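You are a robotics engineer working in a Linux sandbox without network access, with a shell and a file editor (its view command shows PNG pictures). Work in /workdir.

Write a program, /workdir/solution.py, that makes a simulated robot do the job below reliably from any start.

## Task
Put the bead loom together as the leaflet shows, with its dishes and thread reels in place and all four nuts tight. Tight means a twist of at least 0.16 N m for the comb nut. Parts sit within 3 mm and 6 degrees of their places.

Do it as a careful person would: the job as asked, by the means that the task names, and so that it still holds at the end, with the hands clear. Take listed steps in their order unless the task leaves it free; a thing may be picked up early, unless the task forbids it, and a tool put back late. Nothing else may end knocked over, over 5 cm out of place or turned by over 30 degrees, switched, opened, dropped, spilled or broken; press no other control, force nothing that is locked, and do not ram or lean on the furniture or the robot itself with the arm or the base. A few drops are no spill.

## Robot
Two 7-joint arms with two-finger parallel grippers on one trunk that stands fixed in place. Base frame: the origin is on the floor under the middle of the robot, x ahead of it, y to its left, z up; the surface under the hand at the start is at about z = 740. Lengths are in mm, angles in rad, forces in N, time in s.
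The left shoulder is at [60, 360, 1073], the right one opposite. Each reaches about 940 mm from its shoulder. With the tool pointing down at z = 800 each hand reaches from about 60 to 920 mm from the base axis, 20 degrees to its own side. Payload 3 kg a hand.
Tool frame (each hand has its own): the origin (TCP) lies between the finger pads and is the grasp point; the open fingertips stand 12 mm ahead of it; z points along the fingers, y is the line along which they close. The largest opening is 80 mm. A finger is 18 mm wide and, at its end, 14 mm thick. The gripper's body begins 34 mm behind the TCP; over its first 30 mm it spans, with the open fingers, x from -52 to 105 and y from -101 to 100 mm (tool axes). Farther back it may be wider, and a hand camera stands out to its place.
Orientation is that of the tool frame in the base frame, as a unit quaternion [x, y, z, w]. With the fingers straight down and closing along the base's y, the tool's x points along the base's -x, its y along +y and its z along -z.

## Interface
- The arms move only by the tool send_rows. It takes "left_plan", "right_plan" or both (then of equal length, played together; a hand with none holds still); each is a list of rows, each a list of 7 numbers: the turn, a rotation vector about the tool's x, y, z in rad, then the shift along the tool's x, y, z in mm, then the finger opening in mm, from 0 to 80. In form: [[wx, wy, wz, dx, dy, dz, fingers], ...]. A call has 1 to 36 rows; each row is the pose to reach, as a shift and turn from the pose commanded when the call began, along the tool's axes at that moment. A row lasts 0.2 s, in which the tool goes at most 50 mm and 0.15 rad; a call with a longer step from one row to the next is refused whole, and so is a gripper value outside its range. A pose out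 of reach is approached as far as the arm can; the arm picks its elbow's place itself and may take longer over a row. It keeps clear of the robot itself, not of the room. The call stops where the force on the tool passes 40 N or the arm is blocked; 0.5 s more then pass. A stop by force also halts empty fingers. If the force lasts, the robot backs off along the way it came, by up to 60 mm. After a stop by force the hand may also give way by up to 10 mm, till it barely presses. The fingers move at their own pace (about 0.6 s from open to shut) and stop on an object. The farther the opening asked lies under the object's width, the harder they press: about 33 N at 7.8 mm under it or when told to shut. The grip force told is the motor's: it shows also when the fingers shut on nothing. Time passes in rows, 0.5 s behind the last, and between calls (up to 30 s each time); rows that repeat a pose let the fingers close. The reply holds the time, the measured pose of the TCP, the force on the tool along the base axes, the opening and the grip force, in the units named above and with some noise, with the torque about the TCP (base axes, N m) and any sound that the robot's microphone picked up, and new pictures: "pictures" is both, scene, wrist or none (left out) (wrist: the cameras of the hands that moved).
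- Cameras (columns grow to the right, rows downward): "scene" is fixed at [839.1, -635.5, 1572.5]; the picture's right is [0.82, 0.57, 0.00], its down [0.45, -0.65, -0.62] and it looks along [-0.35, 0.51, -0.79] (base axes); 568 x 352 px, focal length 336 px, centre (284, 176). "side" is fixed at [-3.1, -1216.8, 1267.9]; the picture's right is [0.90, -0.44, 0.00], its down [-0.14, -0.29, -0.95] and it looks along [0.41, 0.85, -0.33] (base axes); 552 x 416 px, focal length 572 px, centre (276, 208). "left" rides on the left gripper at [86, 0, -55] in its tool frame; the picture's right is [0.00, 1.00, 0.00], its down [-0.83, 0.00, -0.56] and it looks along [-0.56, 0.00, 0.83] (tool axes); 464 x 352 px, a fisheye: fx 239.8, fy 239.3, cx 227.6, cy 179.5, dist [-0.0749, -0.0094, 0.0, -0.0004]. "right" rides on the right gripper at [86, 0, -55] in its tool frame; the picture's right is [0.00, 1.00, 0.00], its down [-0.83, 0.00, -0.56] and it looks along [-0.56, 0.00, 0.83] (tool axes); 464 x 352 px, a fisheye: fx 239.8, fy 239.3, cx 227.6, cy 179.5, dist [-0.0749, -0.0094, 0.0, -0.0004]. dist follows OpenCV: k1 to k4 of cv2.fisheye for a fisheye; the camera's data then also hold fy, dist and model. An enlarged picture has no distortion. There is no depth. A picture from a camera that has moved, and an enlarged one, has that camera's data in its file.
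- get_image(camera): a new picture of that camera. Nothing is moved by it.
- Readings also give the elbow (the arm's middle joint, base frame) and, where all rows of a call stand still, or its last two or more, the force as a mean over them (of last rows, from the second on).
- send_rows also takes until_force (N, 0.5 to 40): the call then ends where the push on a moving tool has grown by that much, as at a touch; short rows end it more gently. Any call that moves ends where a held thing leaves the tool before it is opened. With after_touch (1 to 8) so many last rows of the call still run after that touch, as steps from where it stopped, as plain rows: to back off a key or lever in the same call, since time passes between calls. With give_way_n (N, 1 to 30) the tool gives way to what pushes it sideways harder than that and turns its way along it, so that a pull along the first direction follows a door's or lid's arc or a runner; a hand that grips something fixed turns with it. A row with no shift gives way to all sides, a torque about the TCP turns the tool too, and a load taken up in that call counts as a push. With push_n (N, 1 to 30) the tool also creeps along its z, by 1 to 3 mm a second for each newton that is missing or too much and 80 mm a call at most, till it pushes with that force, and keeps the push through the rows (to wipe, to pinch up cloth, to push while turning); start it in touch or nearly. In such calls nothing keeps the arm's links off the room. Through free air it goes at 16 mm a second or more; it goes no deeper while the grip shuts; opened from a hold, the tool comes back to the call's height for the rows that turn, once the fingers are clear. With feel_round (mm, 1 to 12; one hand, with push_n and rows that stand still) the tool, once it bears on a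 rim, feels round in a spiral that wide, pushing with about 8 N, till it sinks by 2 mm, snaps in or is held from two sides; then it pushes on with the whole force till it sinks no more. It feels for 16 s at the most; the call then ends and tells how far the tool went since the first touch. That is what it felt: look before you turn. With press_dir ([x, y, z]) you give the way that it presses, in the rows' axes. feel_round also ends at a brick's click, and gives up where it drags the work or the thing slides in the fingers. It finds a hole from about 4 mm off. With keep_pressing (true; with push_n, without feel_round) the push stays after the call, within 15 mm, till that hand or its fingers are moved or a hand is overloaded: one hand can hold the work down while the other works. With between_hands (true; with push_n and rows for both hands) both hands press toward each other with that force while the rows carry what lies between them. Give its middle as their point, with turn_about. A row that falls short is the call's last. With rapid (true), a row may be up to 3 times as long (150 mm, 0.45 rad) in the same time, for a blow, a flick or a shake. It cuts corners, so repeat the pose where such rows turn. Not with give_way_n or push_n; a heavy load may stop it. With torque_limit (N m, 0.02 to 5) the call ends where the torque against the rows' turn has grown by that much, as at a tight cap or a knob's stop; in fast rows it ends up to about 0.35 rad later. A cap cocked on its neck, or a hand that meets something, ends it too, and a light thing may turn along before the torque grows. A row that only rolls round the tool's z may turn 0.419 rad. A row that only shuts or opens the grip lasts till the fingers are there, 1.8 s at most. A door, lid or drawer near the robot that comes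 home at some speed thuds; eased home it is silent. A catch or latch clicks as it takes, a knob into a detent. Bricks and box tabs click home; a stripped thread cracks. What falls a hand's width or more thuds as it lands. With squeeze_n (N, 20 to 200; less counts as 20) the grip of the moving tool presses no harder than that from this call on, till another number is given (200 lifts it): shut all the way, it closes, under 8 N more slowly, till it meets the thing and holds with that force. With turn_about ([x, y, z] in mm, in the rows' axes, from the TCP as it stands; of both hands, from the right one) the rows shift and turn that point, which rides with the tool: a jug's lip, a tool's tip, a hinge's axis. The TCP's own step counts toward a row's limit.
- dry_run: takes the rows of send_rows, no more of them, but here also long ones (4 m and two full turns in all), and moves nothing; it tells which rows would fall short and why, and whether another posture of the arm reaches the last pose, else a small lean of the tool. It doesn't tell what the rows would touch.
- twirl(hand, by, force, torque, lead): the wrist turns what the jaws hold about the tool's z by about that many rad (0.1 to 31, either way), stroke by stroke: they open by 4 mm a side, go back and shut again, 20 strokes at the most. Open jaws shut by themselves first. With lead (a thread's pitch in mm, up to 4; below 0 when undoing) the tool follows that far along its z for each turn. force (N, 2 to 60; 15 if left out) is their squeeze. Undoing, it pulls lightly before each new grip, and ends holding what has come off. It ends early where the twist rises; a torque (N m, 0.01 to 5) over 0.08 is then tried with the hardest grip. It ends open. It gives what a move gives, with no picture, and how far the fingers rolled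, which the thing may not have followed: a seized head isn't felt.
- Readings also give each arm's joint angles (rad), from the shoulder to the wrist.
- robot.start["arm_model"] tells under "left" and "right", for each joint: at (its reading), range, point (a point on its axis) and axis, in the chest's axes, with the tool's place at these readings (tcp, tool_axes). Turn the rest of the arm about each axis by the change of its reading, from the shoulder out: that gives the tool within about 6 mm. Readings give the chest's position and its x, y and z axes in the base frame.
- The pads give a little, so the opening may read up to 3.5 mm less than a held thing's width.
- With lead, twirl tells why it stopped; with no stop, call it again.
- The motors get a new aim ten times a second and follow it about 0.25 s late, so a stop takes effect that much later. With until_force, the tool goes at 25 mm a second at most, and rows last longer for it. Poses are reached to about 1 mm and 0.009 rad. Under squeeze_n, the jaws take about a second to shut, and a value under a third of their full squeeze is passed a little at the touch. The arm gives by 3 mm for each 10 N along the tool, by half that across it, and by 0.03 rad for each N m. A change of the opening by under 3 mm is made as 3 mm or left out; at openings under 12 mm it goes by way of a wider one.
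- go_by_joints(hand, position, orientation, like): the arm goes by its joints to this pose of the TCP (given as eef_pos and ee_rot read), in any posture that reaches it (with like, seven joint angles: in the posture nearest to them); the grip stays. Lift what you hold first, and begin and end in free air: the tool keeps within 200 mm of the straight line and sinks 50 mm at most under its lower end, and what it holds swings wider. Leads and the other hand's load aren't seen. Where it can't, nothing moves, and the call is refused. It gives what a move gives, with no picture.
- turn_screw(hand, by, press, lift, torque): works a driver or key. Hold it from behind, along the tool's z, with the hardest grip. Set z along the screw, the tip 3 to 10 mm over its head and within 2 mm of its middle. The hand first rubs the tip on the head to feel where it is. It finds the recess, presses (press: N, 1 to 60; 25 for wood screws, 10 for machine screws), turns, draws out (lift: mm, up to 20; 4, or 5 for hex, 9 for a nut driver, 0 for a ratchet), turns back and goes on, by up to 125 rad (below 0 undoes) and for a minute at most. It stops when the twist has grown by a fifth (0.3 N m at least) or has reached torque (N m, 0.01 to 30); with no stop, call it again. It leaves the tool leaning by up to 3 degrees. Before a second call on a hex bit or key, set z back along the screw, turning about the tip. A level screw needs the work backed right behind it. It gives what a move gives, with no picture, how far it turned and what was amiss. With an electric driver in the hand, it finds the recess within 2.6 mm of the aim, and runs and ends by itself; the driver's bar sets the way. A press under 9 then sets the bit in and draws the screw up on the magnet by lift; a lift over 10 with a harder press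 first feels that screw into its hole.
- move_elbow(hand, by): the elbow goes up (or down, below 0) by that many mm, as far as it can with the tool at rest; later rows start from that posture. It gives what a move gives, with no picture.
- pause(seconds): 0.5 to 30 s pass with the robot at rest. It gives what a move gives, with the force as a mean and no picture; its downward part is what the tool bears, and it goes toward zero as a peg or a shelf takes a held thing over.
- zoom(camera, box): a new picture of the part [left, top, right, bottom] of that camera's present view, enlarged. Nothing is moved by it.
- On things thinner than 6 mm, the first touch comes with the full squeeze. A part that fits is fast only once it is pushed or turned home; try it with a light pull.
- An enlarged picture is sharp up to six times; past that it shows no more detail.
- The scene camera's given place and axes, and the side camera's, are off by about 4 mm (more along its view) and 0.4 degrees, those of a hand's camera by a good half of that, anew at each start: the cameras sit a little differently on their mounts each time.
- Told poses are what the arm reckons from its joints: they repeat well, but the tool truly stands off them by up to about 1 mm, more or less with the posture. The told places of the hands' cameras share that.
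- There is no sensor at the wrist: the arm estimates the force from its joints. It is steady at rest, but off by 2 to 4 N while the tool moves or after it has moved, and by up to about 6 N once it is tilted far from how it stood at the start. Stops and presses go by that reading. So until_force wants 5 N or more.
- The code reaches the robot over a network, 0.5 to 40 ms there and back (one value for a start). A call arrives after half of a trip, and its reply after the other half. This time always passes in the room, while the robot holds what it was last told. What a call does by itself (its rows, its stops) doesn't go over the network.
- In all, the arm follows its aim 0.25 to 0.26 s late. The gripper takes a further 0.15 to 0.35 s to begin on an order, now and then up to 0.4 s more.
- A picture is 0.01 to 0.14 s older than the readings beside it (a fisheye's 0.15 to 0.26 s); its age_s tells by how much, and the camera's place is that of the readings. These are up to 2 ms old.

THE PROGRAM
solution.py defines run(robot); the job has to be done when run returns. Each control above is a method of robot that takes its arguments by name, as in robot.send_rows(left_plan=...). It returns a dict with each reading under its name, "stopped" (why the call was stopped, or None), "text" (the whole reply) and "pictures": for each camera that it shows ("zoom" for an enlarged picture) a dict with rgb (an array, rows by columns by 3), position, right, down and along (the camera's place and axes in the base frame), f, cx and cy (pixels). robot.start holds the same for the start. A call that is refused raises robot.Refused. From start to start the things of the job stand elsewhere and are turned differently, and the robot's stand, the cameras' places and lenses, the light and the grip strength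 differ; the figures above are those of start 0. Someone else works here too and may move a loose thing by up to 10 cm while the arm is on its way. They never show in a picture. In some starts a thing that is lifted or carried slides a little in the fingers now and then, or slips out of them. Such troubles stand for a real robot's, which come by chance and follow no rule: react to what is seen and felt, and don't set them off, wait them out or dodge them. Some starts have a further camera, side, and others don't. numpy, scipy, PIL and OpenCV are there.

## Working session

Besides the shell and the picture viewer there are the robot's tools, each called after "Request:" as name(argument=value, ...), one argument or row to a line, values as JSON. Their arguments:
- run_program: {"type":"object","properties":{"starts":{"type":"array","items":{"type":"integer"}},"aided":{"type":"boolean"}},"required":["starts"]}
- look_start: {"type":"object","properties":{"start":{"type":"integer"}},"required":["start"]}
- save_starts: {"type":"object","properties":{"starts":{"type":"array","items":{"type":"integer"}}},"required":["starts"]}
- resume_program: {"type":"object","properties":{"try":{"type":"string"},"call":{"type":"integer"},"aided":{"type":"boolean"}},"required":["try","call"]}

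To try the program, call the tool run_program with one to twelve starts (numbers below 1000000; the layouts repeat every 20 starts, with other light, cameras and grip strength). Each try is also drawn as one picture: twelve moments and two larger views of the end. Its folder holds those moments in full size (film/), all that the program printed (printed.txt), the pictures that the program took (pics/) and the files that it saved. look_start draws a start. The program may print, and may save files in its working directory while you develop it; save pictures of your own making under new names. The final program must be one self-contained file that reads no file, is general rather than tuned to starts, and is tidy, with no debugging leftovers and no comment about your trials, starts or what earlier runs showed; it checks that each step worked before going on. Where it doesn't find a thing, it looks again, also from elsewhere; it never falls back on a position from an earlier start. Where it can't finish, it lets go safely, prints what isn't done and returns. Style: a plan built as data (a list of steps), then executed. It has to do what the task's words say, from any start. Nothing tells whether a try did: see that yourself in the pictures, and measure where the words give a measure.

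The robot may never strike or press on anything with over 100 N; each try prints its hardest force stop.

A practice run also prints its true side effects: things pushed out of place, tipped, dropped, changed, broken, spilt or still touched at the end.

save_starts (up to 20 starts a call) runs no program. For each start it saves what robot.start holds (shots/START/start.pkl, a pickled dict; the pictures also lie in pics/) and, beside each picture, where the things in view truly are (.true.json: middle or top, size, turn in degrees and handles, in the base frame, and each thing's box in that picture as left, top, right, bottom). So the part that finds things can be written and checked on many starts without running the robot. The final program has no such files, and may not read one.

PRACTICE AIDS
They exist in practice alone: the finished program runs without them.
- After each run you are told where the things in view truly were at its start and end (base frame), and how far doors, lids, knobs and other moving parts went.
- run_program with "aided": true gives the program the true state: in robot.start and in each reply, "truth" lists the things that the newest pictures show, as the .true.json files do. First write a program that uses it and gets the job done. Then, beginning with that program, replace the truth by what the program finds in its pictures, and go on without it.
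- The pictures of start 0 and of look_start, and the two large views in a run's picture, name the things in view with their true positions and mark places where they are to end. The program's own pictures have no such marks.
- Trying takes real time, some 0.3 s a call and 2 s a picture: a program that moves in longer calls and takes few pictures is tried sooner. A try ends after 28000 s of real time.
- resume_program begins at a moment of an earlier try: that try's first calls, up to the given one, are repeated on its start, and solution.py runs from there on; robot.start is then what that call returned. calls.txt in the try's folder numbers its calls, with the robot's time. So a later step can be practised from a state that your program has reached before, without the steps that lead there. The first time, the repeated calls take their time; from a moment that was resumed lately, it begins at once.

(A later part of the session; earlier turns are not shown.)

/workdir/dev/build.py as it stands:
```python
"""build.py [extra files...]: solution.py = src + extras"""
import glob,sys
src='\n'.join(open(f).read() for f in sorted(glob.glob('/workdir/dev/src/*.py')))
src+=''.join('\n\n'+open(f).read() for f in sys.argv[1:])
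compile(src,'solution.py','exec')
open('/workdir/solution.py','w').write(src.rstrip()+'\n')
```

```bash
cd /workdir; python dev/build.py; awk 'length>120' solution.py | wc -l; sed -n 1,730p solution.py
```

```text
0
"""Put the bead loom together as its leaflet shows.

The job is the list PLAN.  For each step the part is found with a hand camera,
taken, measured again in the fingers, set into its seat under a force limit and
then checked by sight.  Lengths are mm, angles rad; poses are 4 x 4 matrices.
"""
import itertools
from collections import Counter
from dataclasses import dataclass, replace
from functools import cached_property, partial
from typing import Callable

import cv2
import numpy as np
from scipy.spatial import ConvexHull
from scipy.spatial.transform import Rotation

# ------------------------------------------------------------------ geometry

X, Y, Z = np.eye(3)
DOWN = np.diag([-1.0, 1.0, -1.0])  # tool pointing down, its camera towards the robot
rad = np.radians
norm = np.linalg.norm


def turn(vector):
    return cv2.Rodrigues(np.asarray(vector, float))[0]


def turn_vector(matrix):
    return Rotation.from_matrix(matrix[:3, :3]).as_rotvec()


def unit(vector):
    return vector / (norm(vector, axis=-1, keepdims=True) + 1e-12)


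def swing(a, b):
    """The shortest turn that takes direction a to direction b."""
    axis = np.cross(a, b)
    if norm(axis) < 1e-9:
        return np.eye(3) if a @ b > 0 else turn(np.pi * unit(np.cross(a, [0.6, 0.8, 0.01])))
    return turn(unit(axis) * np.arctan2(norm(axis), a @ b))


def angle(a, b):
    return np.arccos(np.clip(a @ b, -1, 1))


def pose(place=(0, 0, 0), axes=np.eye(3)):
    result = np.eye(4)
    result[:3, :3], result[:3, 3] = axes, place
    return result


def invert(frame):
    return pose(-frame[:3, 3] @ frame[:3, :3], frame[:3, :3].T)


def apply(frame, points):
    return np.asarray(points, float) @ frame[:3, :3].T + frame[:3, 3]


def shifted(frame, by):
    return pose(frame[:3, 3] + by, frame[:3, :3])


def nudged(frame, change):
    """The frame shifted by change[:3] and turned by change[3:], in its parent's axes."""
    return pose(frame[:3, 3] + change[:3], turn(change[3:]) @ frame[:3, :3])



# -------------------------------------------------------------------- shapes

def box(xs, ys, zs):
    return np.array(list(itertools.product(xs, ys, zs)), float)


def ring(radius, z, at=(0, 0), corners=36):
    a = np.linspace(0, 2 * np.pi, corners + 1)
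    return np.c_[at[0] + radius * np.cos(a), at[1] + radius * np.sin(a), np.full(corners + 1, z)]


def drum(radius, zs, at=(0, 0)):
    return np.vstack([ring(radius, z, at, 12)[1:] for z in zs])


def frame_line(xs, ys, z):
    return np.array([(xs[i], ys[j], z) for i, j in ((0, 0), (1, 0), (1, 1), (0, 1), (0, 0))], float)


def prism_lines(outline, depth):
    """All edges of the closed polygon `outline` drawn out by the vector `depth`."""
    outline = np.array(outline, float)
    return [outline, outline + depth] + [np.array([p, p + depth]) for p in outline[1:]]


def along_line(line, spacing):
    """Evenly spaced points of a polyline, and its direction at each."""
    steps = np.diff(line, axis=0)
    ends = np.cumsum(norm(steps, axis=1))
    count = max(1, round(ends[-1] / spacing))
    at = (np.arange(count) + 0.5) * ends[-1] / count
    i = np.searchsorted(ends, at)
    return line[i + 1] - unit(steps[i]) * (ends[i] - at)[:, None], unit(steps[i])


class Shape:
    """A rigid thing: convex solids for its bulk, lines and barrels for the edges a camera sees.

    A barrel is an upright cylinder (radius, (z0, z1), (x, y)), whose outline depends on the eye.
    """

    def __init__(self, solids, lines=(), barrels=(), spacing=2.5, mesh=6):
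        self.solids, self.mesh = [np.asarray(s, float) for s in solids], mesh
        self.corners = np.vstack(self.solids)
        self.middle = (self.corners.min(0) + self.corners.max(0)) / 2
        self.radius = norm(self.corners, axis=1).max()
        faces = [np.unique(ConvexHull(s).equations.round(6), axis=0) for s in self.solids]
        self.faces = np.array([np.resize(f, (max(map(len, faces)), 4)) for f in faces])
        samples = [along_line(np.asarray(line, float), spacing) for line in lines]
        self.points = np.vstack([s[0] for s in samples] + [np.empty((0, 3))])
        self.tangents = np.vstack([s[1] for s in samples] + [np.empty((0, 3))])
        self.rungs = np.array([(*at, z, radius) for radius, (z0, z1), at in barrels
                               for z in np.arange(z0 + spacing / 2, z1, spacing)]).reshape(-1, 4)

    def contains(self, points, margin):
        """Which points (in the shape's frame) lie inside it or within `margin` of it."""
        return ((self.faces[:, :, :3] @ points.T + self.faces[:, :, 3:]).max(1) < margin).any(0)

    def hides(self, points, eye, margin=-0.25):
        """Which points (in the shape's frame) have the shape between them and the eye."""
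        near = points @ self.faces[:, :, :3].reshape(-1, 3).T + self.faces[:, :, 3].ravel() - margin
        near = near.reshape(len(points), *self.faces.shape[:2])
        drop = near - (self.faces[:, :, :3] @ eye + self.faces[:, :, 3] - margin)
        cut = near / np.where(np.abs(drop) < 1e-9, 1e-9, drop)
        enter = np.where(drop > -1e-9, cut, 0).max(2)
        leave = np.where(drop > -1e-9, 1, cut).min(2)
        return (np.maximum(enter, 0) < np.minimum(leave, 1)).any(1)

    def outline(self, eye):
        """Points and directions of the edges that face the eye, all in the shape's frame."""
        away = (eye - self.rungs[:, :3]) * [1, 1, 0]
        k = np.minimum(self.rungs[:, 3:] / (norm(away, axis=1, keepdims=True) + 1e-9), 1)
        front, side = unit(away) * k, np.cross(Z, unit(away)) * np.sqrt(1 - k * k)
        limbs = [self.rungs[:, :3] + self.rungs[:, 3:] * (front + s * side) for s in (1, -1)]
        points = np.vstack([self.points, *limbs])
        tangents = np.vstack([self.tangents, np.tile(Z, (2 * len(self.rungs), 1))])
        seen = ~self.hides(points, eye) & (np.abs((unit(eye - points) * tangents).sum(1)) < 0.96)
        return points[seen], tangents[seen]

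    @cached_property
    def skin(self):
        """Points spread over the surface, about `mesh` apart."""
        cloud = []
        for solid in self.solids:
            for a, b, c in solid[ConvexHull(solid).simplices]:
                n = int(max(norm(a - b), norm(b - c), norm(c - a)) / self.mesh * 1.5) + 1
                i, j = (k.ravel() / n for k in np.mgrid[:n + 1, :n + 1])
                cloud.append((a + np.outer(i, b - a) + np.outer(j, c - a))[i + j < 1.001])
        cloud = np.vstack(cloud)
        keep = np.unique((cloud / self.mesh).round(), axis=0, return_index=True)[1]
        return np.vstack([self.corners, cloud[keep]])


def turned(drums, rings, spacing=2.5):
    """A part turned on a lathe, from its drums (radius, (z0, z1)) and its rings (radius, z)."""
    return Shape([drum(*d) for d in drums], [ring(*r) for r in rings],
                 [(*d, (0, 0)) for d in drums], spacing)


SIDES = (-1, 1)

# The turned parts and the comb have their origin at their middle.
DISH = turned([(22, (-11, 11))], [(22, 11.05), (19, 11.05), (21.8, -11.05)], 3.5)
REEL = turned([(13.8, (-16.2, -13.1)), (13.1, (-13.1, 13.1)), (13.8, (13.1, 16.2))],
              [(r, z * up) for r, z in ((13.8, 16.2), (13.8, 13.1), (4.15, 16.2)) for up in SIDES])
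NUT = turned([(11.9, (-3, 7)), (7.5, (-7, -3))], [(11.4, 7), (11.5, -3), (7.5, -7), (3.1, 7), (3.7, -7)], 2)
ROLLER = turned([(12.1, (-35, 35)), (4, (-55, -35)), (4, (35, 55))],
                [(11.7, 35), (11.7, -35), (3.7, 55), (3.7, -55)], 3)
COMB_BAR = Shape([box((-54, 54), (-7.85, 7.85), (-6, 6))])
COMB = Shape([COMB_BAR.corners, box((-22, 22), (-3, 3), (6, 11.5))],
             prism_lines(frame_line((-54, 54), (-7.85, 7.85), -6), 12 * Z)
             + [ring(3.25, 6 * up, (42 * s, 0)) for s in SIDES for up in SIDES], spacing=3)

# The cheek's origin is the middle of its tenon's root; y runs from the slot towards the stud.
STUD_Y, STUD_TOP, SLOT_Y, SLOT_FLOOR, CHEEK_TOP, TENON = 13, 88, -17, 32, 66, 16
CHEEK_PROFILE = [(-30, 0), (-30, 48), (-23, 48), (-21.4, 46), (-21.4, 32), (-12.6, 32), (-12.6, 46), (-11, 48),
                 (-6, 48), (1, 66), (25, 66), (25, 0), (15, 0), (15, -16), (-15, -16), (-15, 0), (-30, 0)]
FACES = (-5.9, 5.9)
CHEEK = Shape([box(FACES, (-30, 25), (0, 32)), box(FACES, (-30, -21.4), (30, 48)),
               box(FACES, (-12.6, 25), (30, 48)), box(FACES, (-15, 15), (-TENON, 2)),
               np.vstack([box(FACES, (-6, 25), (47, 48)), box(FACES, (1, 25), (CHEEK_TOP,))]),
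               drum(2.5, (CHEEK_TOP, STUD_TOP), (0, STUD_Y))],
              prism_lines([(FACES[0], y, z) for y, z in CHEEK_PROFILE], np.ptp(FACES) * X)
              + [ring(1.7, STUD_TOP, (0, STUD_Y))],
              [(2.5, (CHEEK_TOP, STUD_TOP - 1), (0, STUD_Y))], 3)

# The tray, a mat with racks, and the loom's board, which lies loose on it, both have their frame on the
# table under the middle of the board, with x away from the robot and y to its left.
TABLE_Z, TABLE_FRONT = 740, -245
MAT, RACK_TOP, BOARD_TOP, RECESS_FLOOR, PIN_TOP = 12, 32, 36, 29, 76
TRAY_X, TRAY_Y, BOARD_X, BOARD_Y = (-200, 80), (-370, 370), (-62, 62), (-160, 160)
MORTISE_X, MORTISE_Y, RECESS_X, PIN_X, PIN_Y = 42, 125, -22, 38, 34
RACK_X, RACK_YS, CRADLE_X, ROLLER_Y, COMB_Y = 35, (215, 315), -120, 255, 195
RECESSES = [(RECESS_X, PIN_Y * s, BOARD_TOP) for s in SIDES]
MORTISES = [(MORTISE_X * t, MORTISE_Y * s, BOARD_TOP) for s in SIDES for t in SIDES]
RACK_SLOTS = [(RACK_X, y * s, RACK_TOP) for s in SIDES for y in RACK_YS]
TRAY = Shape([box(TRAY_X, TRAY_Y, (0, MAT))]
             + [solid * [1, s, 1] for s in SIDES for solid in
                [box((15, 55), (181, 349), (MAT, RACK_TOP))]
                + [box((x - 4, x + 4), ys, (MAT, top)) for x in (-140, -100)
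                   for ys, top in (((182, 208), 19), ((236, 274), 20), ((236, 242.5), 32), ((267.5, 274), 32))]])
BOARD = Shape([box(BOARD_X, BOARD_Y, (MAT, BOARD_TOP))]
              + [drum(2.5, (BOARD_TOP, PIN_TOP), (PIN_X, PIN_Y * s)) for s in SIDES],
              [frame_line(BOARD_X, BOARD_Y, z) for z in (MAT, BOARD_TOP)] + [ring(22.8, 0) + at for at in RECESSES]
              + [frame_line((-6.4, 6.4), (-15.4, 15.4), 0) + at for at in MORTISES],
              [(2.5, (BOARD_TOP + 2, PIN_TOP - 2), (PIN_X, PIN_Y * s)) for s in SIDES], spacing=4)

# The leaflet, an A3 sheet on a stand; its frame lies under the middle of its lower edge.
SHEET, BORDER = (apply(pose(2 * Z, turn(-Y * rad(60))), frame_line(xs, (-y, y), 0))
                 for xs, y in (((0, 297), 210), ((7.5, 270), 200.7)))
LEAFLET = Shape([np.vstack([SHEET, box((0, 195), (-210, 210), (0,))])], [SHEET, BORDER], spacing=10)

# Room that the arms keep out of: the wall on the left, the table's clutter on the right and,
# until the leaflet is measured, all that lies behind the tray.
SURROUNDINGS = Shape([box((-400, 700), (600, 750), (0, 1500)), box((-250, 700), (-850, -570), (0, 220)),
                      box((160, 700), (-850, -485), (0, 270))])
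BACKDROP = Shape([np.vstack([box((90, 700), (-600, 600), (0,)), box((235, 700), (-600, 600), (262,))])])

# The hand in its tool frame.  FINGER is the one on the +y side, with its pad at y = 0.
PAD_HALF, PAD_FROM, PAD_TO = 8.75, -5.5, 12
FINGER = Shape([box((-PAD_HALF, PAD_HALF), (0, 14.5), (PAD_FROM, PAD_TO)),
                np.vstack([box((-9.5, 9.5), (8, 15), (PAD_FROM,)), box((-10.5, 10.5), (12, 26.5), (-24, -34))])],
               [[(x * PAD_HALF, y0, z0), (x * PAD_HALF, y1, z1)] for x in SIDES for y0, z0, y1, z1 in
                ((2.5, PAD_FROM, 7, PAD_FROM), (3, 9.75, 13, 9.75), (9.45, -4, 9.45, 8), (14.33, -4, 14.33, 8))],
               spacing=1.2, mesh=5)
PALM = Shape([np.vstack([box((-19, 19), (-96, 96), (-34,)), box((-21, 21), (-103, 103), (-42,)),
                         box((-32, 32), (-103, 103), (-103,))]),
              box((-53, -30), (-22, 22), (-82, -39)), drum(48, (-190, -100)),
              box((-35, 35), (-104, 104), (-142, -103))], mesh=11)
LENS = Shape([box((78, 112), (-15, 15), (-82, -43)),
              np.vstack([box((30,), (-6, 6), (-97, -84)), box((86,), (-6, 6), (-77, -64))])], mesh=12)
HAND_SKIN = np.vstack([PALM.skin, LENS.skin])
WRIST, LINK_SKIN = 207, np.vstack([-75 * Z, drum(66, (-45,)), drum(120, (100,))])
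CAMERA = pose((86, 0, -55), turn(-0.5974 * Y) @ turn(Z * np.pi / 2))


def finger_frames(opening):
    return [pose(Y * s * opening / 2, np.diag([s, s, 1.0])) for s in SIDES]


def fingers_skin(opening):
    return np.vstack([apply(frame, FINGER.skin) for frame in finger_frames(opening)])



# ------------------------------------------------------------- kinds of part

def grid(*ranges):
    """All combinations of the ranges' values, as rows."""
    return np.stack(np.meshgrid(*ranges, indexing="ij"), -1).reshape(-1, len(ranges)).astype(float)


def span(reach, step):
    """Values from -reach to reach, with zero among them."""
    return np.arange(-round(reach / step), round(reach / step) + 1) * step


def leanings(up_to, step=rad(15)):
    """Turns that tip the z axis over, towards every side, by up to this angle."""
    return [turn(Z * a) @ turn(Y * tilt) for tilt in np.arange(0, up_to + 0.01, step)
            for a in np.linspace(0, 2 * np.pi, max(1, round(2 * np.pi * np.sin(tilt) / step)), endpoint=False)]


SPINS = np.array([pose(axes=turn(Z * a)) for a in rad(np.arange(0, 360, 15))])
OVER = pose(axes=turn(X * np.pi))
EITHER_END = np.vstack([SPINS, SPINS @ OVER])
FACES_UP = [swing(up, Z) for up in (X, -X, Y, -Y, Z, -Z)]
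EVERY_FACE = [turn(Z * a) @ face for face in FACES_UP for a in rad(np.arange(0, 360, 6))]
PROPPED_UP = [turn(Z * a) @ turn(Y * tilt) @ turn(Z * edge) @ face for face in FACES_UP
              for a, tilt, edge in rad(grid(np.arange(0, 360, 10), (15, 30, 45), (0, 90, 180, 270)))]


class Grips:
    """The ways to hold a part across one of its widths: tool poses in the part's frame, and their costs.

    The fingers close along the axis `across` through one of `points`, which then lies one of `depths`
    ahead of the TCP.  The first point and the first depth are the best.
    """

    def __init__(self, shape, width, points, depths, across=Y, either_way=False, cost=0.0):
        self.width, frames, costs = width, [], []
        for (i, point), (j, depth) in itertools.product(enumerate(points), enumerate(depths)):
            for yaw, pitch, aside in grid((0, np.pi)[:1 + either_way], span(np.pi, rad(7.5))[1:], (0, -4, 4)):
                axes = swing(Y, across) @ turn(Z * yaw) @ turn(Y * pitch) @ DOWN
                tool = pose(point - axes @ [aside, 0, depth], axes)
                if not any(body.contains(apply(invert(tool), shape.skin), 3).any() for body in (PALM, LENS)):
                    frames.append(tool)
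                    costs.append(cost + 0.1 * (i + j) + 0.06 * abs(aside))
        self.frames, self.costs = np.array(frames), np.array(costs)


@dataclass(eq=False)
class Kind:
    """What all parts of one sort have in common."""

    name: str
    shape: Shape
    twins: np.ndarray  # turns that leave the part looking the same
< truncated lines 313-445 >
... sharp edge: its ray, scaled to fall by 1, and its doubled heading as a complex number."""
        gx, gy = (cv2.Sobel(self.smooth(0), cv2.CV_32F, i, 1 - i, scale=1.25) for i in (1, 0))
        v, u = np.nonzero(cv2.Canny(gx.astype(np.int16), gy.astype(np.int16), 40, 80, L2gradient=True))
        rays = np.c_[(np.c_[u, v] - self.centre) / self.focal, np.ones(len(u))] @ self.camera[:3, :3].T
        heading = ((gx[v, u] + 1j * gy[v, u]) ** 2).sum(1)
        return rays / np.maximum(-rays[:, 2:], 0.1), heading / (np.abs(heading) + 1e-6)

    def edge_maps(self, scale, cell):
        """For each of 8 directions, how clear an edge of it lies near each cell of `cell` mm."""
        level = int(np.clip(np.log2(cell * scale / 2.5) + 0.5, 0, 3))
        gx, gy = (cv2.Sobel(self.smooth(level), cv2.CV_32F, i, 1 - i, scale=2 ** level / 8) for i in (1, 0))
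        xx, yy, xy = (gx * gx).sum(2), (gy * gy).sum(2), (gx * gy).sum(2)
        clarity = np.clip((np.sqrt(xx + yy) - 1.2) / 6, 0, 1) ** 0.7
        heading = 0.5 * np.arctan2(2 * xy, xx - yy)
        wide = cv2.getStructuringElement(cv2.MORPH_ELLIPSE, (2 * int(0.7 * cell * scale) + 1,) * 2)
        maps = []
        for a in np.arange(8) * np.pi / 8:
            response = cv2.dilate((clarity * np.cos(heading - a) ** 12).astype(np.float32), wide)
            maps.append(cv2.GaussianBlur(response, (0, 0), 0.5 * cell * scale))
        return np.array(maps)


def adjust(sightings, values, spread, reaches):
    """Least-squares fit of parameters to the edges in pictures.

    A sighting is (view, shape, frame, others, placing); placing(parameters) is the shape's pose in the
    camera's frame, and frame is roughly its pose in the room, for telling what is hidden.  `spread`
    says how far each parameter is likely to be from zero.  Returns the parameters and, for each
    sighting, how well each of its edge points is borne out (0 to 1).
    """
    values, trust = np.array(values, float), 1 / np.asarray(spread, float) ** 2
    outlines = [view.outline(shape, frame, others) for view, shape, frame, others, _ in sightings]
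    used = [(s[0], s[4], *o) for s, o in zip(sightings, outlines) if len(o[0])]
    if not used:
        return values, [np.empty(0) for _ in sightings]

    def find(reach):
        frames = [placing(values) for _, placing, _, _ in used]
        return [view.find_edges(apply(frame, points), tangents @ frame[:3, :3].T, reach)
                for (view, _, points, tangents), frame in zip(used, frames)]

    def misses(trial, found):
        return np.concatenate([((view.pixels(apply(placing(trial), points)) - at) * across).sum(1) / scale
                               for (view, placing, points, _), (at, across, scale, _) in zip(used, found)])

    for reach in reaches:
        found = find(reach)
        grain = np.maximum(0.2, 0.7 / np.concatenate([f[2] for f in found]))
        clarity = np.concatenate([f[3] for f in found])
        miss = misses(values, found)
        slopes = np.stack([(misses(values + 1e-4 * e, found) - miss) / 1e-4 for e in np.eye(len(values))], axis=1)
        change = np.zeros(len(values))
        for width in (0.8, 0.5, 0.3, 0.3):
            weight = clarity / (1 + ((miss + slopes @ change) / np.maximum(width * reach, grain)) ** 2) ** 2
            weight = weight / (2 * np.maximum(grain, 0.15 * reach)) ** 2
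            change = -np.linalg.solve(slopes.T @ (slopes * weight[:, None]) + np.diag(trust),
                                      slopes.T @ (weight * miss) + trust * values)
        values += change
    found = find(0.8)
    grain = np.maximum(0.35, 0.9 / np.concatenate([f[2] for f in found]))
    support = np.concatenate([f[3] for f in found]) * np.exp(-0.5 * (misses(values, found) / grain) ** 2)
    return values, np.split(support, np.cumsum([len(o[0]) for o in outlines])[:-1])


@dataclass(eq=False)
class Fit:
    """A pose found in pictures, and how well each expected edge point is borne out there."""

    frame: np.ndarray
    support: np.ndarray

    @property
    def share(self):
        """The share of the expected edges that is really there."""
        return self.support.sum() / (len(self.support) + 6)

    @property
    def evidence(self):
        """A score for comparing fits that show different numbers of edges."""
        return (self.support - 0.4).sum() / np.sqrt(len(self.support) + 20)


def refine(shape, frame, views, others=(), spread=(5, 5, 5, 0.2, 0.2, 0.2), reaches=(2.5, 1.5, 1, 0.6),
           axes=np.eye(3), riders=()):
    """Fit the shape's pose to the views.

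    `spread` is the likely error along and about `axes`; `riders` are (shape, pose in its frame) pairs
    of things that are fixed to it.
    """
    def moved(change):
        return nudged(frame, np.r_[axes @ change[:3], axes @ change[3:]])

    change, pieces = np.zeros(6), [(shape, np.eye(4)), *riders]
    for some in filter(None, (reaches[:-2], reaches[-2:])):
        placed = [(piece, moved(change) @ at) for piece, at in pieces]
        sightings = [(view, *placed[i], [*others, *placed[:i], *placed[i + 1:]],
                      lambda c, back=invert(view.camera), at=at: back @ moved(c) @ at)
                     for view in views for i, (_, at) in enumerate(pieces)]
        change, support = adjust(sightings, change, spread, some)
    return Fit(moved(change), np.concatenate(support))


def best(fits):
    return max(fits, key=lambda fit: fit.evidence)


def search(shape, views, others, frames, shifts, keep=5, cell=1.2):
    """The most promising poses among `frames`, each moved by each of `shifts`."""
    middle = np.mean([frame[:3, 3] for frame in frames], axis=0)
    setups = []
    for view in views:
        maps = view.edge_maps(view.focal / apply(invert(view.camera), middle)[2], cell)
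        moves = (view.project(middle + shifts) - view.project(middle)).round().astype(int)
        pad = np.abs(moves).max() + 1
        maps = np.pad(maps, ((0, 0), (pad, pad), (pad, pad)), constant_values=0.3)
        setups.append((view, maps, pad, moves[:, 1] * maps.shape[2] + moves[:, 0]))
    ranked = []
    for frame in frames:
        total, count = np.zeros(len(shifts)), 20
        for view, maps, pad, moves in setups:
            points, tangents = view.outline(shape, frame, others)
            pixels = view.project(apply(frame, points))
            along = view.project(apply(frame, points + 0.1 * tangents)) - pixels
            heading = (np.arctan2(along[:, 0], -along[:, 1]) * 8 / np.pi).round().astype(int) % 8
            u, v = (pixels.round().astype(int) + pad).T
            cells = (heading * maps.shape[1] + v) * maps.shape[2] + u
            total += maps.ravel()[cells[:, None] + moves].sum(0) - 0.35 * len(cells)
            count += len(cells)
        ranked.append((total.max() / np.sqrt(count), shifted(frame, shifts[total.argmax()])))
    ranked.sort(key=lambda entry: -entry[0])
    return [frame for _, frame in ranked[:keep]]



# ------------------------------------------------------------ finding things

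IMPOSSIBLE = 10  # the awkwardness of a pose that a part can't have


def tints(rgb):
    """Masks of the colours that matter here, for an array of pixels."""
    r, g, b = np.moveaxis(rgb.astype(np.float32) + 6, -1, 0)
    return {"blue": (b > 1.3 * r) & (b > 1.05 * g),
            "wood": (r > 1.22 * b) & (r > 1.05 * g) & (r < 1.5 * g) & (b > 0.55 * g),
            "yellow": (g > 1.8 * b) & (r > 0.95 * g) & (r < 1.55 * g),
            "green": (g > 1.35 * r) & (g > 1.2 * b)}


def find_tray(views, cell=4.0):
    """The tray's pose to about a centimetre, from its blue mat and wooden board, and how well they match."""
    xs, ys = np.arange(-100, 1300, cell), np.arange(-900, 900, cell)
    shown = {}
    for tint, height in (("blue", MAT), ("wood", BOARD_TOP)):
        points = grid(xs, ys, [TABLE_Z + height]).reshape(len(xs), len(ys), 3)
        seen = sum(view.inside(view.project(points)) for view in views)
        tinted = sum(tints(view.colours(points))[tint] for view in views)
        shown[tint] = (tinted / np.maximum(seen, 1)).astype(np.float32)
    reach = span(460, cell)
    found = (-np.inf, None)
    for yaw in span(0.6, 0.02):
        x, y, _ = (grid(reach, reach, [0]) @ turn(Z * yaw)).T.reshape(3, len(reach), len(reach))
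        off_mat = np.maximum(np.abs(x - np.mean(TRAY_X)) - np.ptp(TRAY_X) / 2, np.abs(y) - TRAY_Y[1])
        off_board = np.maximum(np.abs(x) - BOARD_X[1], np.abs(y) - BOARD_Y[1])
        regions = {"blue": ((off_mat < 0) & (off_board > 0), (off_mat > 0) & (off_mat < 40) | (off_board < 0)),
                   "wood": (off_board < 0, (off_board > 0) & (off_board < 20))}
        match = sum(cv2.matchTemplate(shown[tint], (on / on.sum() - off / off.sum()).astype(np.float32), cv2.TM_CCORR)
                    for tint, (on, off) in regions.items()) / 2
        i, j = np.unravel_index(match.argmax(), match.shape)
        if match[i, j] > found[0]:
            found = match[i, j], pose((xs[i] + reach[-1], ys[j] + reach[-1], TABLE_Z), turn(Z * yaw))
    return found[::-1]


def squared(kind, frame):
    """The same pose with a round part's y axis level, or along the base's y if it stands upright."""
    if not kind.round:
        return frame
    y = unit(np.cross(Z, frame[:3, 2]) + 0.005 * Y)
    x = unit(np.cross(y, frame[:3, 2]))
    return pose(frame[:3, 3], np.c_[x, np.cross(frame[:3, 2], x), frame[:3, 2]])


def levelled(kind, fit, views, others):
    """The fit with the part lying squarely on one of its rests, if the pictures agree with that."""
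    frame = squared(kind, fit.frame)
    up = max(kind.rests @ frame[:3, :3].T, key=lambda axis: axis[2])
    if angle(up, Z) < rad(30):
        frame = pose(frame[:3, 3], swing(up, Z) @ frame[:3, :3])
        level = best(refine(kind.shape, shifted(frame, Z * dz), views, others, (3, 3, 3, 0.001, 0.001, 0.05))
                     for dz in (0, -3, 3))
        if level.evidence > fit.evidence - 0.4:
            fit = level
    return Fit(squared(kind, fit.frame), fit.support)


def awkwardness(shape, frame, relief):
    """How unlikely it is that a part lies like this: 0 if it is borne by something and not sunk into it."""
    points = apply(frame, shape.skin)
    floating = (points[:, 2] - relief.under(points, 2)).min()
    if floating > 4 or (points[:, 2] < relief.under(points) - 4).mean() > 0.4:
        return IMPOSSIBLE
    sunk = (relief.under(points, -4) - points[:, 2]).max()
    return np.clip(0.5 * (max(floating, sunk) - 1), 0, 1.2)


def coil_ripple(frame, views, others):
    """How clearly the views show the turns of a comb's coil; below zero they show a plain face in its place."""
    score = 0
    for view, (y, z) in itertools.product(views, ((0, 11.5), (-2.5, 9), (2.5, 9))):
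        points = apply(frame, grid(span(19, 0.5), [y], [z]))
        seen = view.inside(view.project(points)) & ~view.blocked(points, [(COMB_BAR, frame), *others])
        if seen.mean() > 0.7:
            shade = view.colours(points[None], view.smooth(0))[0].mean(1)
            score += np.clip(np.median(np.abs(shade[3:] - shade[:-3])[seen[3:]]) - 2.5, -2.5, 5)
    return score


def right_way_round(kind, frame, views, others):
    """The pose, turned over if the part is a comb and its coil shows on the other side."""
    if kind is WARP_COMB and coil_ripple(frame @ OVER, views, others) > coil_ripple(frame, views, others) + 2:
        return frame @ OVER
    return frame


def pinned(shape, fit, views, others):
    """Whether the fit gets clearly worse whichever way it is shifted, unlike one that clings to long straight edges."""
    return all(refine(shape, fit.frame @ pose(4 * s * axis), views, others, [1e-3] * 6, (0.6,)).share < fit.share - 0.05
               for axis in (X, Y, Z) for s in SIDES)


def fit_near(kind, views, others, spot, floors, hints):
    """The best pose of such a part, however it lies, near the spot and on ground between the two `floors`.

    `hints` are poses that it is likely to have.
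    """
    def likeliest():
        return max(fits, key=lambda fit: fit.evidence - awkwardness(shape, fit.frame, relief) + 0.4 * (fit in hinted))

    def centred(attitudes, place=None):
        place = apply(likeliest().frame, shape.middle) if place is None else place
        return [pose(place - axes @ shape.middle, axes) for axes in attitudes]

    def try_poses(frames, step, sideways, rises, keep=4):
        shifts = grid(span(sideways * step, step), span(sideways * step, step), rises)
        fits.extend(refine(shape, frame, views, others, reaches=(2 * step, 3, 2, 1.5, 1, 0.6))
                    for frame in search(shape, views, others, frames, shifts, keep, step))

    shape, cell, relief = kind.shape, max(2.4, kind.shape.radius / 15), Relief(others)
    hinted = [refine(shape, frame, views, others) for frame in hints]
    fits = list(hinted)
    for floor in np.arange(floors[1], floors[0] - 1, -44):
        frames = [shifted(frame, Z * (floor - apply(frame, shape.corners)[:, 2].min()))
                  for frame in centred(kind.attitudes, spot)]
        try_poses(frames, cell, 9, np.arange(4, -min(floor - floors[0], 40) - 1, -4))
    try_poses(centred(kind.attitudes), cell / 2, 4, span(4, 2))
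    if not kind.round and 0.45 < likeliest().share < 0.78:
        try_poses(centred(PROPPED_UP), cell, 7, span(20, 4), 8)
    fits += [refine(shape, likeliest().frame @ pose(Z * rise) @ OVER, views, others) for rise in (0, 4)]
    fit = levelled(kind, likeliest(), views, others)
    credible = awkwardness(shape, fit.frame, relief) < IMPOSSIBLE and pinned(shape, fit, views, others)
    return Fit(right_way_round(kind, fit.frame, views, others), fit.support * credible)


def tint_of(shape, frame, views, others):
    """The colour, green or yellow, that the views show on the shape at `frame`; or None."""
    points = apply(frame, shape.skin)
    masks = tints(np.vstack([view.colours(points[None])[0][~view.blocked(points, [(shape, frame), *others])]
                             for view in views]))
    return next((tint for tint in ("green", "yellow") if masks[tint].sum() > 0.04 * len(masks[tint])), None)


def identify(kinds, views, others, spot, floors, guess):
    """The part of one of these kinds that the views show near the spot, if any, and its fit."""
    hints = {guess.kind.shape: [guess.frame]} if guess else {}
    fits = {shape: fit_near(kind, views, others, spot, floors, hints.get(shape, []))
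            for shape, kind in {kind.shape: kind for kind in kinds}.items()}
    fit = best(fits.values())
    for kind in kinds:
        if fits[kind.shape] is fit and (not kind.tint or kind.tint == tint_of(kind.shape, fit.frame, views, others)):
            return Part(kind, fit.frame), fit
    return None, Fit(fit.frame, np.empty(0))


# ---------------------------------------------------------------------- arms

HOME_JOINTS = np.array([0.1, -0.35, 0, 1.9, 0, np.pi - 1.55, 0.1])  # elbow up, hand high and out of the other's way
MOST_ROWS = 36  # in one call
```

```bash
cd /workdir; cat dev/x_flip.py | head -70; cat dev/x_log.py | head -70; python dev/build.py dev/x_log.py dev/x_flip.py
```

```text
# development only: turn a dish and a nut upside down before their steps; log the shove of a leaning dish
def _flip(room,step):
    k=step.kind; keep=k.rests; k.rests=keep[::-1]
    try:
        arm=next((a for a in room.arms if a.load),None)
        if arm: raise lose(room,set_down(room,arm))
        parts=[p for p in room.parts if p.kind is k and not p.seated]; part=min(parts,key=lambda p:p.frame[2,2])
        print('  FLIP',k.name,f'tilt {np.degrees(angle(part.frame[:3,2],Z)):.0f}')
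        if part.frame[2,2]<-0.9: return True
        raise lose(room,set_down(room,pick_up(room,[part])))
    finally: k.rests=keep
def _push(room,step):
    if _S.get('pushed'): return True
    _S['pushed']=1; part=min((p for p in room.parts if p.kind is BEAD_DISH),key=lambda p:p.frame[2,2]); shove(room,part); raise lose(room,part)
@_wrap('choose_shove')
def _(old,room,part):
    c=old(room,part); print('  SHOVE',part.kind.name,part.frame.round(3).tolist(),c and (c[0].name,c[1].round(3).tolist(),c[2])); _S['sh']=3; return c
_feel=Arm.feel
def _feel2(self,goal,*a):
    r=_feel(self,goal,*a)
    if _S.get('sh',0)>0: _S['sh']-=1; print('  FEEL',r,self.tool[:3,3]-goal[:3,3],self.force,self.opening,_S['last']['text'][:200].replace('\n',' '))
    return r
Arm.feel=_feel2
_old_run2=run
def run(robot):
    P=[s for s in PLAN if s.action is not tighten]; new=[]
    for s in P:
        if s.title=='left dish': new.append(Step('push',_push))
        if s.title in('right dish','near right nut on its stud'): new.append(Step('flip',_flip,s.kind,attempts=6))
        new.append(s)
    PLAN[:]=new
    _old_run2(robot)
import pickle, time, traceback, builtins
_G=globals(); _D=dict(views=[],events=[]); _S=dict(clock=0,truth=[],log=None,t0=time.time(),calls=0)
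np.set_printoptions(precision=2,suppress=True,linewidth=200)
def print(*a):
    _S['log'].write(f"{_S['clock']:7.1f} #{_S['calls']} v{len(_D['views'])-1} "+' '.join(map(str,a))+'\n'); _S['log'].flush()
class _Robot:
    def __init__(s,r): s.r=r; s.start=r.start; s.Refused=r.Refused
    def __getattr__(s,n):
        def f(**k):
            _S['calls']+=1; rep=getattr(s.r,n)(**k)
            _S['clock']=rep.get('clock',_S['clock']); _S['last']=rep
            if rep.get('truth'): _S['truth']=rep['truth']
            if n=='dry_run' and 'fall short' in rep['text']: print('    dry:',rep['text'][:200].replace('\n',' '))
            if n not in('dry_run','zoom','get_image'):
                extra={x:rep[x] for x in rep if not x.startswith(('left','right','chest','stop')) and x not in('text','pictures','truth','clock') and not(x.startswith('hardest') and _S.get(x)==rep[x])}
                _S.update({x:v for x,v in extra.items() if x.startswith('hardest')})
                if n=='move_elbow': print('    elbow',k['hand'],rep[k['hand']+'_elbow'])
                extra={x:v for x,v in extra.items() if x not in('went by joints',)}
                if (rep.get('stopped') and 'as much as was asked' not in rep['stopped']) or extra: print('   ',n,{x:k[x] for x in k if not x.endswith('plan')},(rep.get('stopped') or '')[:200],extra)
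            return rep
        return f
def _name(shape): return next(n for n in('DISH','REEL','NUT','ROLLER','COMB','CHEEK','BOARD','LEAFLET','TRAY') if _G[n] is shape)
def _event(tag,n,*pieces): _D['events'].append((tag,list(range(len(_D['views'])-n,len(_D['views']))),[(_name(s),f) for s,f in pieces]))
def _err(kind,frame):
    T=[t for t in _S['truth'] if t['name'].split()[-1]==kind.name.split()[-1]]
    if not T: return ''
    c=apply(frame,{'CHEEK':(0,-2.5,36),'COMB':(0,0,2.75)}.get(_name(kind.shape),(0,0,0)))
    t=min(T,key=lambda t:norm(c-t['centre'])); return f"TRUE-err {c-t['centre']} tilt {t['tilt']}"
def _diff(a,b,axes=np.eye(3)): return f"{(b[:3,3]-a[:3,3])@axes} {np.degrees(turn_vector(b[:3,:3]@a[:3,:3].T))@axes}"
def _wrap(name):
    def deco(f):
        old=_G[name]; _G[name]=lambda *a,**k: f(old,*a,**k)
    return deco
_look=Arm.look
def _look2(self,points):
    v=_look(self,points)
    _D['views'].append(dict(png=cv2.imencode('.jpg',v.rgb,[1,96])[1],camera=v.camera,tool=v.tool,opening=v.opening,f=v.focal,cx=v.centre[0]+.5,cy=v.centre[1]+.5,arm=self.name)); return v
Arm.look=_look2
_fits=[]
@_wrap('refine')
def _(old,*a,**k):
    f=old(*a,**k); _fits.append(f); del _fits[:-30]; return f
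@_wrap('calibrate')
def _(old,room,arm):
    f=old(room,arm); print('calibrated',arm.name,_diff(CAMERA,arm.mount),f[:3,3]); _event('cal',5,(BOARD,f)); return f
@_wrap('find_leaflet')
def _(old,room,views):
    f=old(room,views); print('leaflet',None if f is None else _diff(room.tray,f)); return f
@_wrap('identify')
def _(old,kinds,views,others,spot,floors,guess):
    _D['views'][-1]['ident']=dict(kinds=[k.name for k in kinds],others=[(_name(s),f) for s,f in others],spot=spot,floors=floors,guess=guess and (guess.kind.name,guess.frame),truth=_S['truth'],n=len(views))
    p,f=old(kinds,views,others,spot,floors,guess); k=p and p.kind; print('  identify',spot,k and k.name,f'{f.share:.2f}',f.frame[:3,3],f'tilt {np.degrees(angle(f.frame[:3,2],Z)):.0f}',_err(k,f.frame) if k else '')
    _event(f'id {f.share:.2f}',len(views),*([(k.shape,f.frame)] if k else [])); return p,f
@_wrap('take')
def _(old,room,g):
    t=g.part.frame@g.twin@g.grip; print('  take',g.part.kind.name,g.arm.name,f'cost {g.cost:.2f} lean {np.degrees(np.arccos(-t[2,2])):.0f} yaw {np.degrees(g.arm.heading(t)[1]):.0f}',g.part.frame[:3,3])
    old(room,g); print('  held',g.arm.opening,g.arm.load.frame[:3,3])
@_wrap('refit')
def _(old,room,part,views):
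    a=part.frame
    try: old(room,part,views)
    finally: f=_fits[-2]; print('  refit',_diff(a,f.frame),f'{f.share:.2f} {_fits[-1].share:.2f}',_err(part.kind,f.frame)); _event('refit',len(views),(part.kind.shape,f.frame))
@_wrap('fit_between_pads')
def _(old,*a):
    f=_S['fit']=old(*a); return f
@_wrap('fit_board')
def _(old,room,view,place):
    f=_S['fit']=old(room,view,place); _D['views'][-1].update(board=room.board,place=place,parts=[(p.kind.name,p.frame,p.seated) for p in room.parts],tray=room.tray,load=[(a.load.kind.name,a.load.frame) for a in room.arms if a.load]); return f
@_wrap('measure_load')
def _(old,arm):
```

Request:
run_program(
  starts=[17],
  aided=true,
)

```text
start 17: the program ran to its end; ended at 1340 s after 1034 calls; force stops 0; side effects: none; picture: runs/023_start17/film.png
truly, at the start (base frame, mm): loom cheek middle [630.0, 303.0, 808.0], turned -90.0 degrees; loom cheek middle [630.0, 403.0, 808.0], turned -90.0 degrees; loom cheek middle [630.0, -132.0, 808.0], turned 90.0 degrees; loom cheek middle [630.0, -232.0, 808.0], turned 90.0 degrees; warp roller middle [475.0, 340.0, 772.0], turned 90.0 degrees; warp comb middle [475.0, 280.0, 768.0], turned -90.0 degrees; bead dish middle [369.0, -177.0, 751.0], turned -155.0 degrees; thread reel middle [690.0, 182.0, 756.0], turned -97.0 degrees; warp roller middle [475.0, -170.0, 772.0], turned 90.0 degrees; warp comb middle [475.0, -110.0, 768.0], turned -90.0 degrees; bead dish middle [373.0, -47.0, 757.0], turned -6.0 degrees; thread reel middle [429.0, 485.0, 756.0], turned 44.0 degrees; comb nut middle [564.0, 299.0, 759.0], turned 13.0 degrees; comb nut middle [382.0, 480.0, 747.0], turned -106.0 degrees; comb nut middle [475.0, -300.0, 747.0], turned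 -36.0 degrees; comb nut middle [689.0, -224.0, 747.0], turned -17.0 degrees
truly, at the end (base frame, mm): loom cheek middle [637.0, 213.0, 812.0], turned -89.0 degrees; loom cheek middle [553.0, 213.0, 812.0], turned -90.0 degrees; loom cheek middle [637.0, -42.0, 812.0], turned 90.0 degrees; loom cheek middle [553.0, -42.0, 812.0], turned 90.0 degrees; warp roller middle [595.0, 227.0, 812.0], turned -90.0 degrees; warp comb middle [595.0, 197.0, 851.0], turned -90.0 degrees; bead dish middle [573.0, 52.0, 780.0], turned -84.0 degrees; thread reel middle [634.0, 119.0, 792.0], turned -128.0 degrees; warp roller middle [596.0, -56.0, 812.0], turned 89.0 degrees; warp comb middle [595.0, -26.0, 851.0], turned -90.0 degrees; bead dish middle [574.0, 120.0, 780.0], turned 115.0 degrees; thread reel middle [632.0, 52.0, 792.0], turned 39.0 degrees; comb nut middle [637.0, 197.0, 866.0], turned -2.0 degrees; comb nut middle [553.0, 197.0, 866.0], turned -90.0 degrees; comb nut middle [553.0, -26.0, 866.0], turned 39.0 degrees; comb nut middle [637.0, -27.0, 866.0], turned 58.0 degrees
11 setbacks;  1340.4 #1034 v163 The loom is put together.
```

```bash
cd /workdir; cat runs/023_start17/printed.txt | tail -20; grep -i -E "MB|setback|FLIP|SHOVE|again|attempt" runs/023_start17/log.txt | cut -c1-220 | head -70
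```

```text
11 setbacks;  1340.4 #1034 v163 The loom is put together.
    0.0 #0 v-1 == find the board real 0 cpu 1 MB 90
   46.5 #46 v10 == find the loose parts real 28 cpu 4 MB 145
  129.2 #120 v26   identify [560.94 299.19 764.  ] comb nut 0.82 [563.07 299.66 758.94] tilt 0 TRUE-err [-0.93  0.66 -0.06] tilt 0
  150.9 #136 v30   identify [380.94 479.19 752.  ] comb nut 0.77 [380.24 480.1  747.73] tilt 0 TRUE-err [-1.76  0.1   0.73] tilt 0
  163.4 #147 v32   identify [ 476.94 -300.81  752.  ] comb nut 0.79 [ 475.12 -299.86  746.81] tilt 0 TRUE-err [ 0.12  0.14 -0.19] tilt 0
  178.6 #155 v34   identify [ 692.94 -224.81  752.  ] comb nut 0.81 [ 689.2  -223.43  746.97] tilt 0 TRUE-err [ 0.2   0.57 -0.03] tilt 0
  178.6 #155 v34 == push real 134 cpu 34 MB 268
  178.6 #155 v34   SHOVE bead dish [[-0.955, -0.025, -0.295, 372.489], [0.024, -1.0, 0.007, -46.877], [-0.295, -0.0, 0.956, 756.591], [0.0, 0.0, 0.0, 1.0]] None
  192.8 #164 v36 == left dish real 144 cpu 36 MB 268
  234.0 #194 v41 == flip real 178 cpu 38 MB 268
  234.0 #194 v41   FLIP bead dish tilt 0
  267.1 #215 v43 flip: the bead dish has to be looked for
  275.8 #223 v45   FLIP bead dish tilt 90
  316.3 #248 v47 flip: the bead dish has to be looked for
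  333.0 #260 v49   FLIP bead dish tilt 0
  374.4 #285 v51 flip: the bead dish has to be looked for
  390.9 #297 v53   FLIP bead dish tilt 91
  429.0 #322 v55 flip: the bead dish has to be looked for
  453.8 #345 v60   FLIP bead dish tilt 179
  453.8 #345 v60 == right dish real 370 cpu 62 MB 268
  548.9 #425 v72 == yellow reel on the left pin real 467 cpu 72 MB 268
  583.9 #454 v77 == green reel on the right pin real 507 cpu 73 MB 268
  616.9 #478 v82 == nuts out of the loom's way real 557 cpu 76 MB 268
  616.9 #478 v82 == far left cheek real 560 cpu 78 MB 268
  646.8 #503 v87 == near left cheek real 597 cpu 80 MB 268
  674.5 #528 v92 == far right cheek real 630 cpu 82 MB 268
  714.1 #563 v97 == near right cheek real 668 cpu 83 MB 268
  745.7 #592 v102 == left roller real 708 cpu 84 MB 268
  787.4 #624 v107 == right roller real 748 cpu 86 MB 268
  827.6 #657 v112 == left comb real 789 cpu 87 MB 268
  827.6 #657 v112   take warp comb left cost 0.55 lean 0 yaw -0 [475.14 280.32 765.  ]
  866.5 #691 v117 == right comb real 833 cpu 89 MB 268
  866.5 #691 v117   take warp comb right cost 0.68 lean 8 yaw -0 [ 474.74 -109.68  765.  ]
  902.8 #723 v122 == far left nut on its stud real 875 cpu 90 MB 268
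  902.8 #723 v122   take comb nut left cost 0.59 lean 15 yaw -45 [563.07 299.66 758.94]
  939.7 #755 v127 == near left nut on its stud real 917 cpu 94 MB 268
  939.7 #755 v127   take comb nut left cost 0.97 lean 8 yaw -30 [380.24 480.1  747.73]
  972.1 #785 v132 == far right nut on its stud real 960 cpu 98 MB 268
  972.1 #785 v132   take comb nut right cost 0.95 lean 0 yaw -0 [ 689.2  -223.43  746.97]
 1008.4 #817 v137 == flip real 1001 cpu 100 MB 268
 1008.4 #817 v137   FLIP comb nut tilt 0
 1008.4 #817 v137   take comb nut right cost 1.69 lean 0 yaw 90 [ 475.12 -299.86  746.81]
 1041.7 #838 v139 flip: the comb nut has to be looked for
 1056.7 #850 v141   identify [464.79  85.3  764.  ] comb nut 0.82 [464.53  85.69 758.67] tilt 0 TRUE-err [-0.47  0.69 -0.33] tilt 0
 1056.7 #850 v141   FLIP comb nut tilt 0
 1056.7 #850 v141   take comb nut right cost 5.84 lean 30 yaw 45 [464.53  85.69 758.67]
 1095.9 #874 v143 flip: the comb nut has to be looked for
 1114.9 #886 v145   identify [454.22 147.27 764.  ] comb nut 0.81 [452.76 148.12 763.17] tilt 90 TRUE-err [-0.24  0.12  0.17] tilt 90
 1114.9 #886 v145   FLIP comb nut tilt 90
 1114.9 #886 v145   take comb nut right cost 3.21 lean 0 yaw 180 [452.76 148.12 763.17]
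 1162.6 #910 v147 flip: the comb nut has to be looked for
 1174.7 #921 v149   identify [463.8   86.15 764.  ] comb nut 0.88 [462.83  86.73 762.76] tilt 90 TRUE-err [-1.17  0.73 -0.24] tilt 90
 1174.7 #921 v149   FLIP comb nut tilt 90
 1174.7 #921 v149   take comb nut right cost 2.65 lean 22 yaw 90 [462.83  86.73 762.76]
 1212.8 #946 v151 flip: the comb nut has to be looked for
 1230.5 #958 v153   identify [466.37  85.44 764.  ] comb nut 0.71 [463.67  86.38 759.38] tilt 180 TRUE-err [-0.33  0.38  0.38] tilt 180
 1236.8 #962 v154   identify [463.67  86.38 759.38] comb nut 0.71 [464.06  86.45 758.78] tilt 180 TRUE-err [ 0.06  0.45 -0.22] tilt 180
 1236.8 #962 v154   FLIP comb nut tilt 180
 1236.8 #962 v154 == near right nut on its stud real 1245 cpu 138 MB 268
 1236.8 #962 v154   take comb nut right cost 6.12 lean 23 yaw 60 [464.06  86.45 758.78]
 1278.9 #987 v156 near right nut on its stud: the comb nut has to be looked for
 1298.2 #999 v158   identify [454.22  24.27 764.  ] comb nut 0.80 [434.99  25.76 759.23] tilt 0 TRUE-err [-1.01  0.76  0.23] tilt 0
 1298.2 #999 v158   take comb nut right cost 0.35 lean 0 yaw 90 [434.99  25.76 759.23]
 1336.1 #1031 v163 == hands clear real 1342 cpu 146 MB 268
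```

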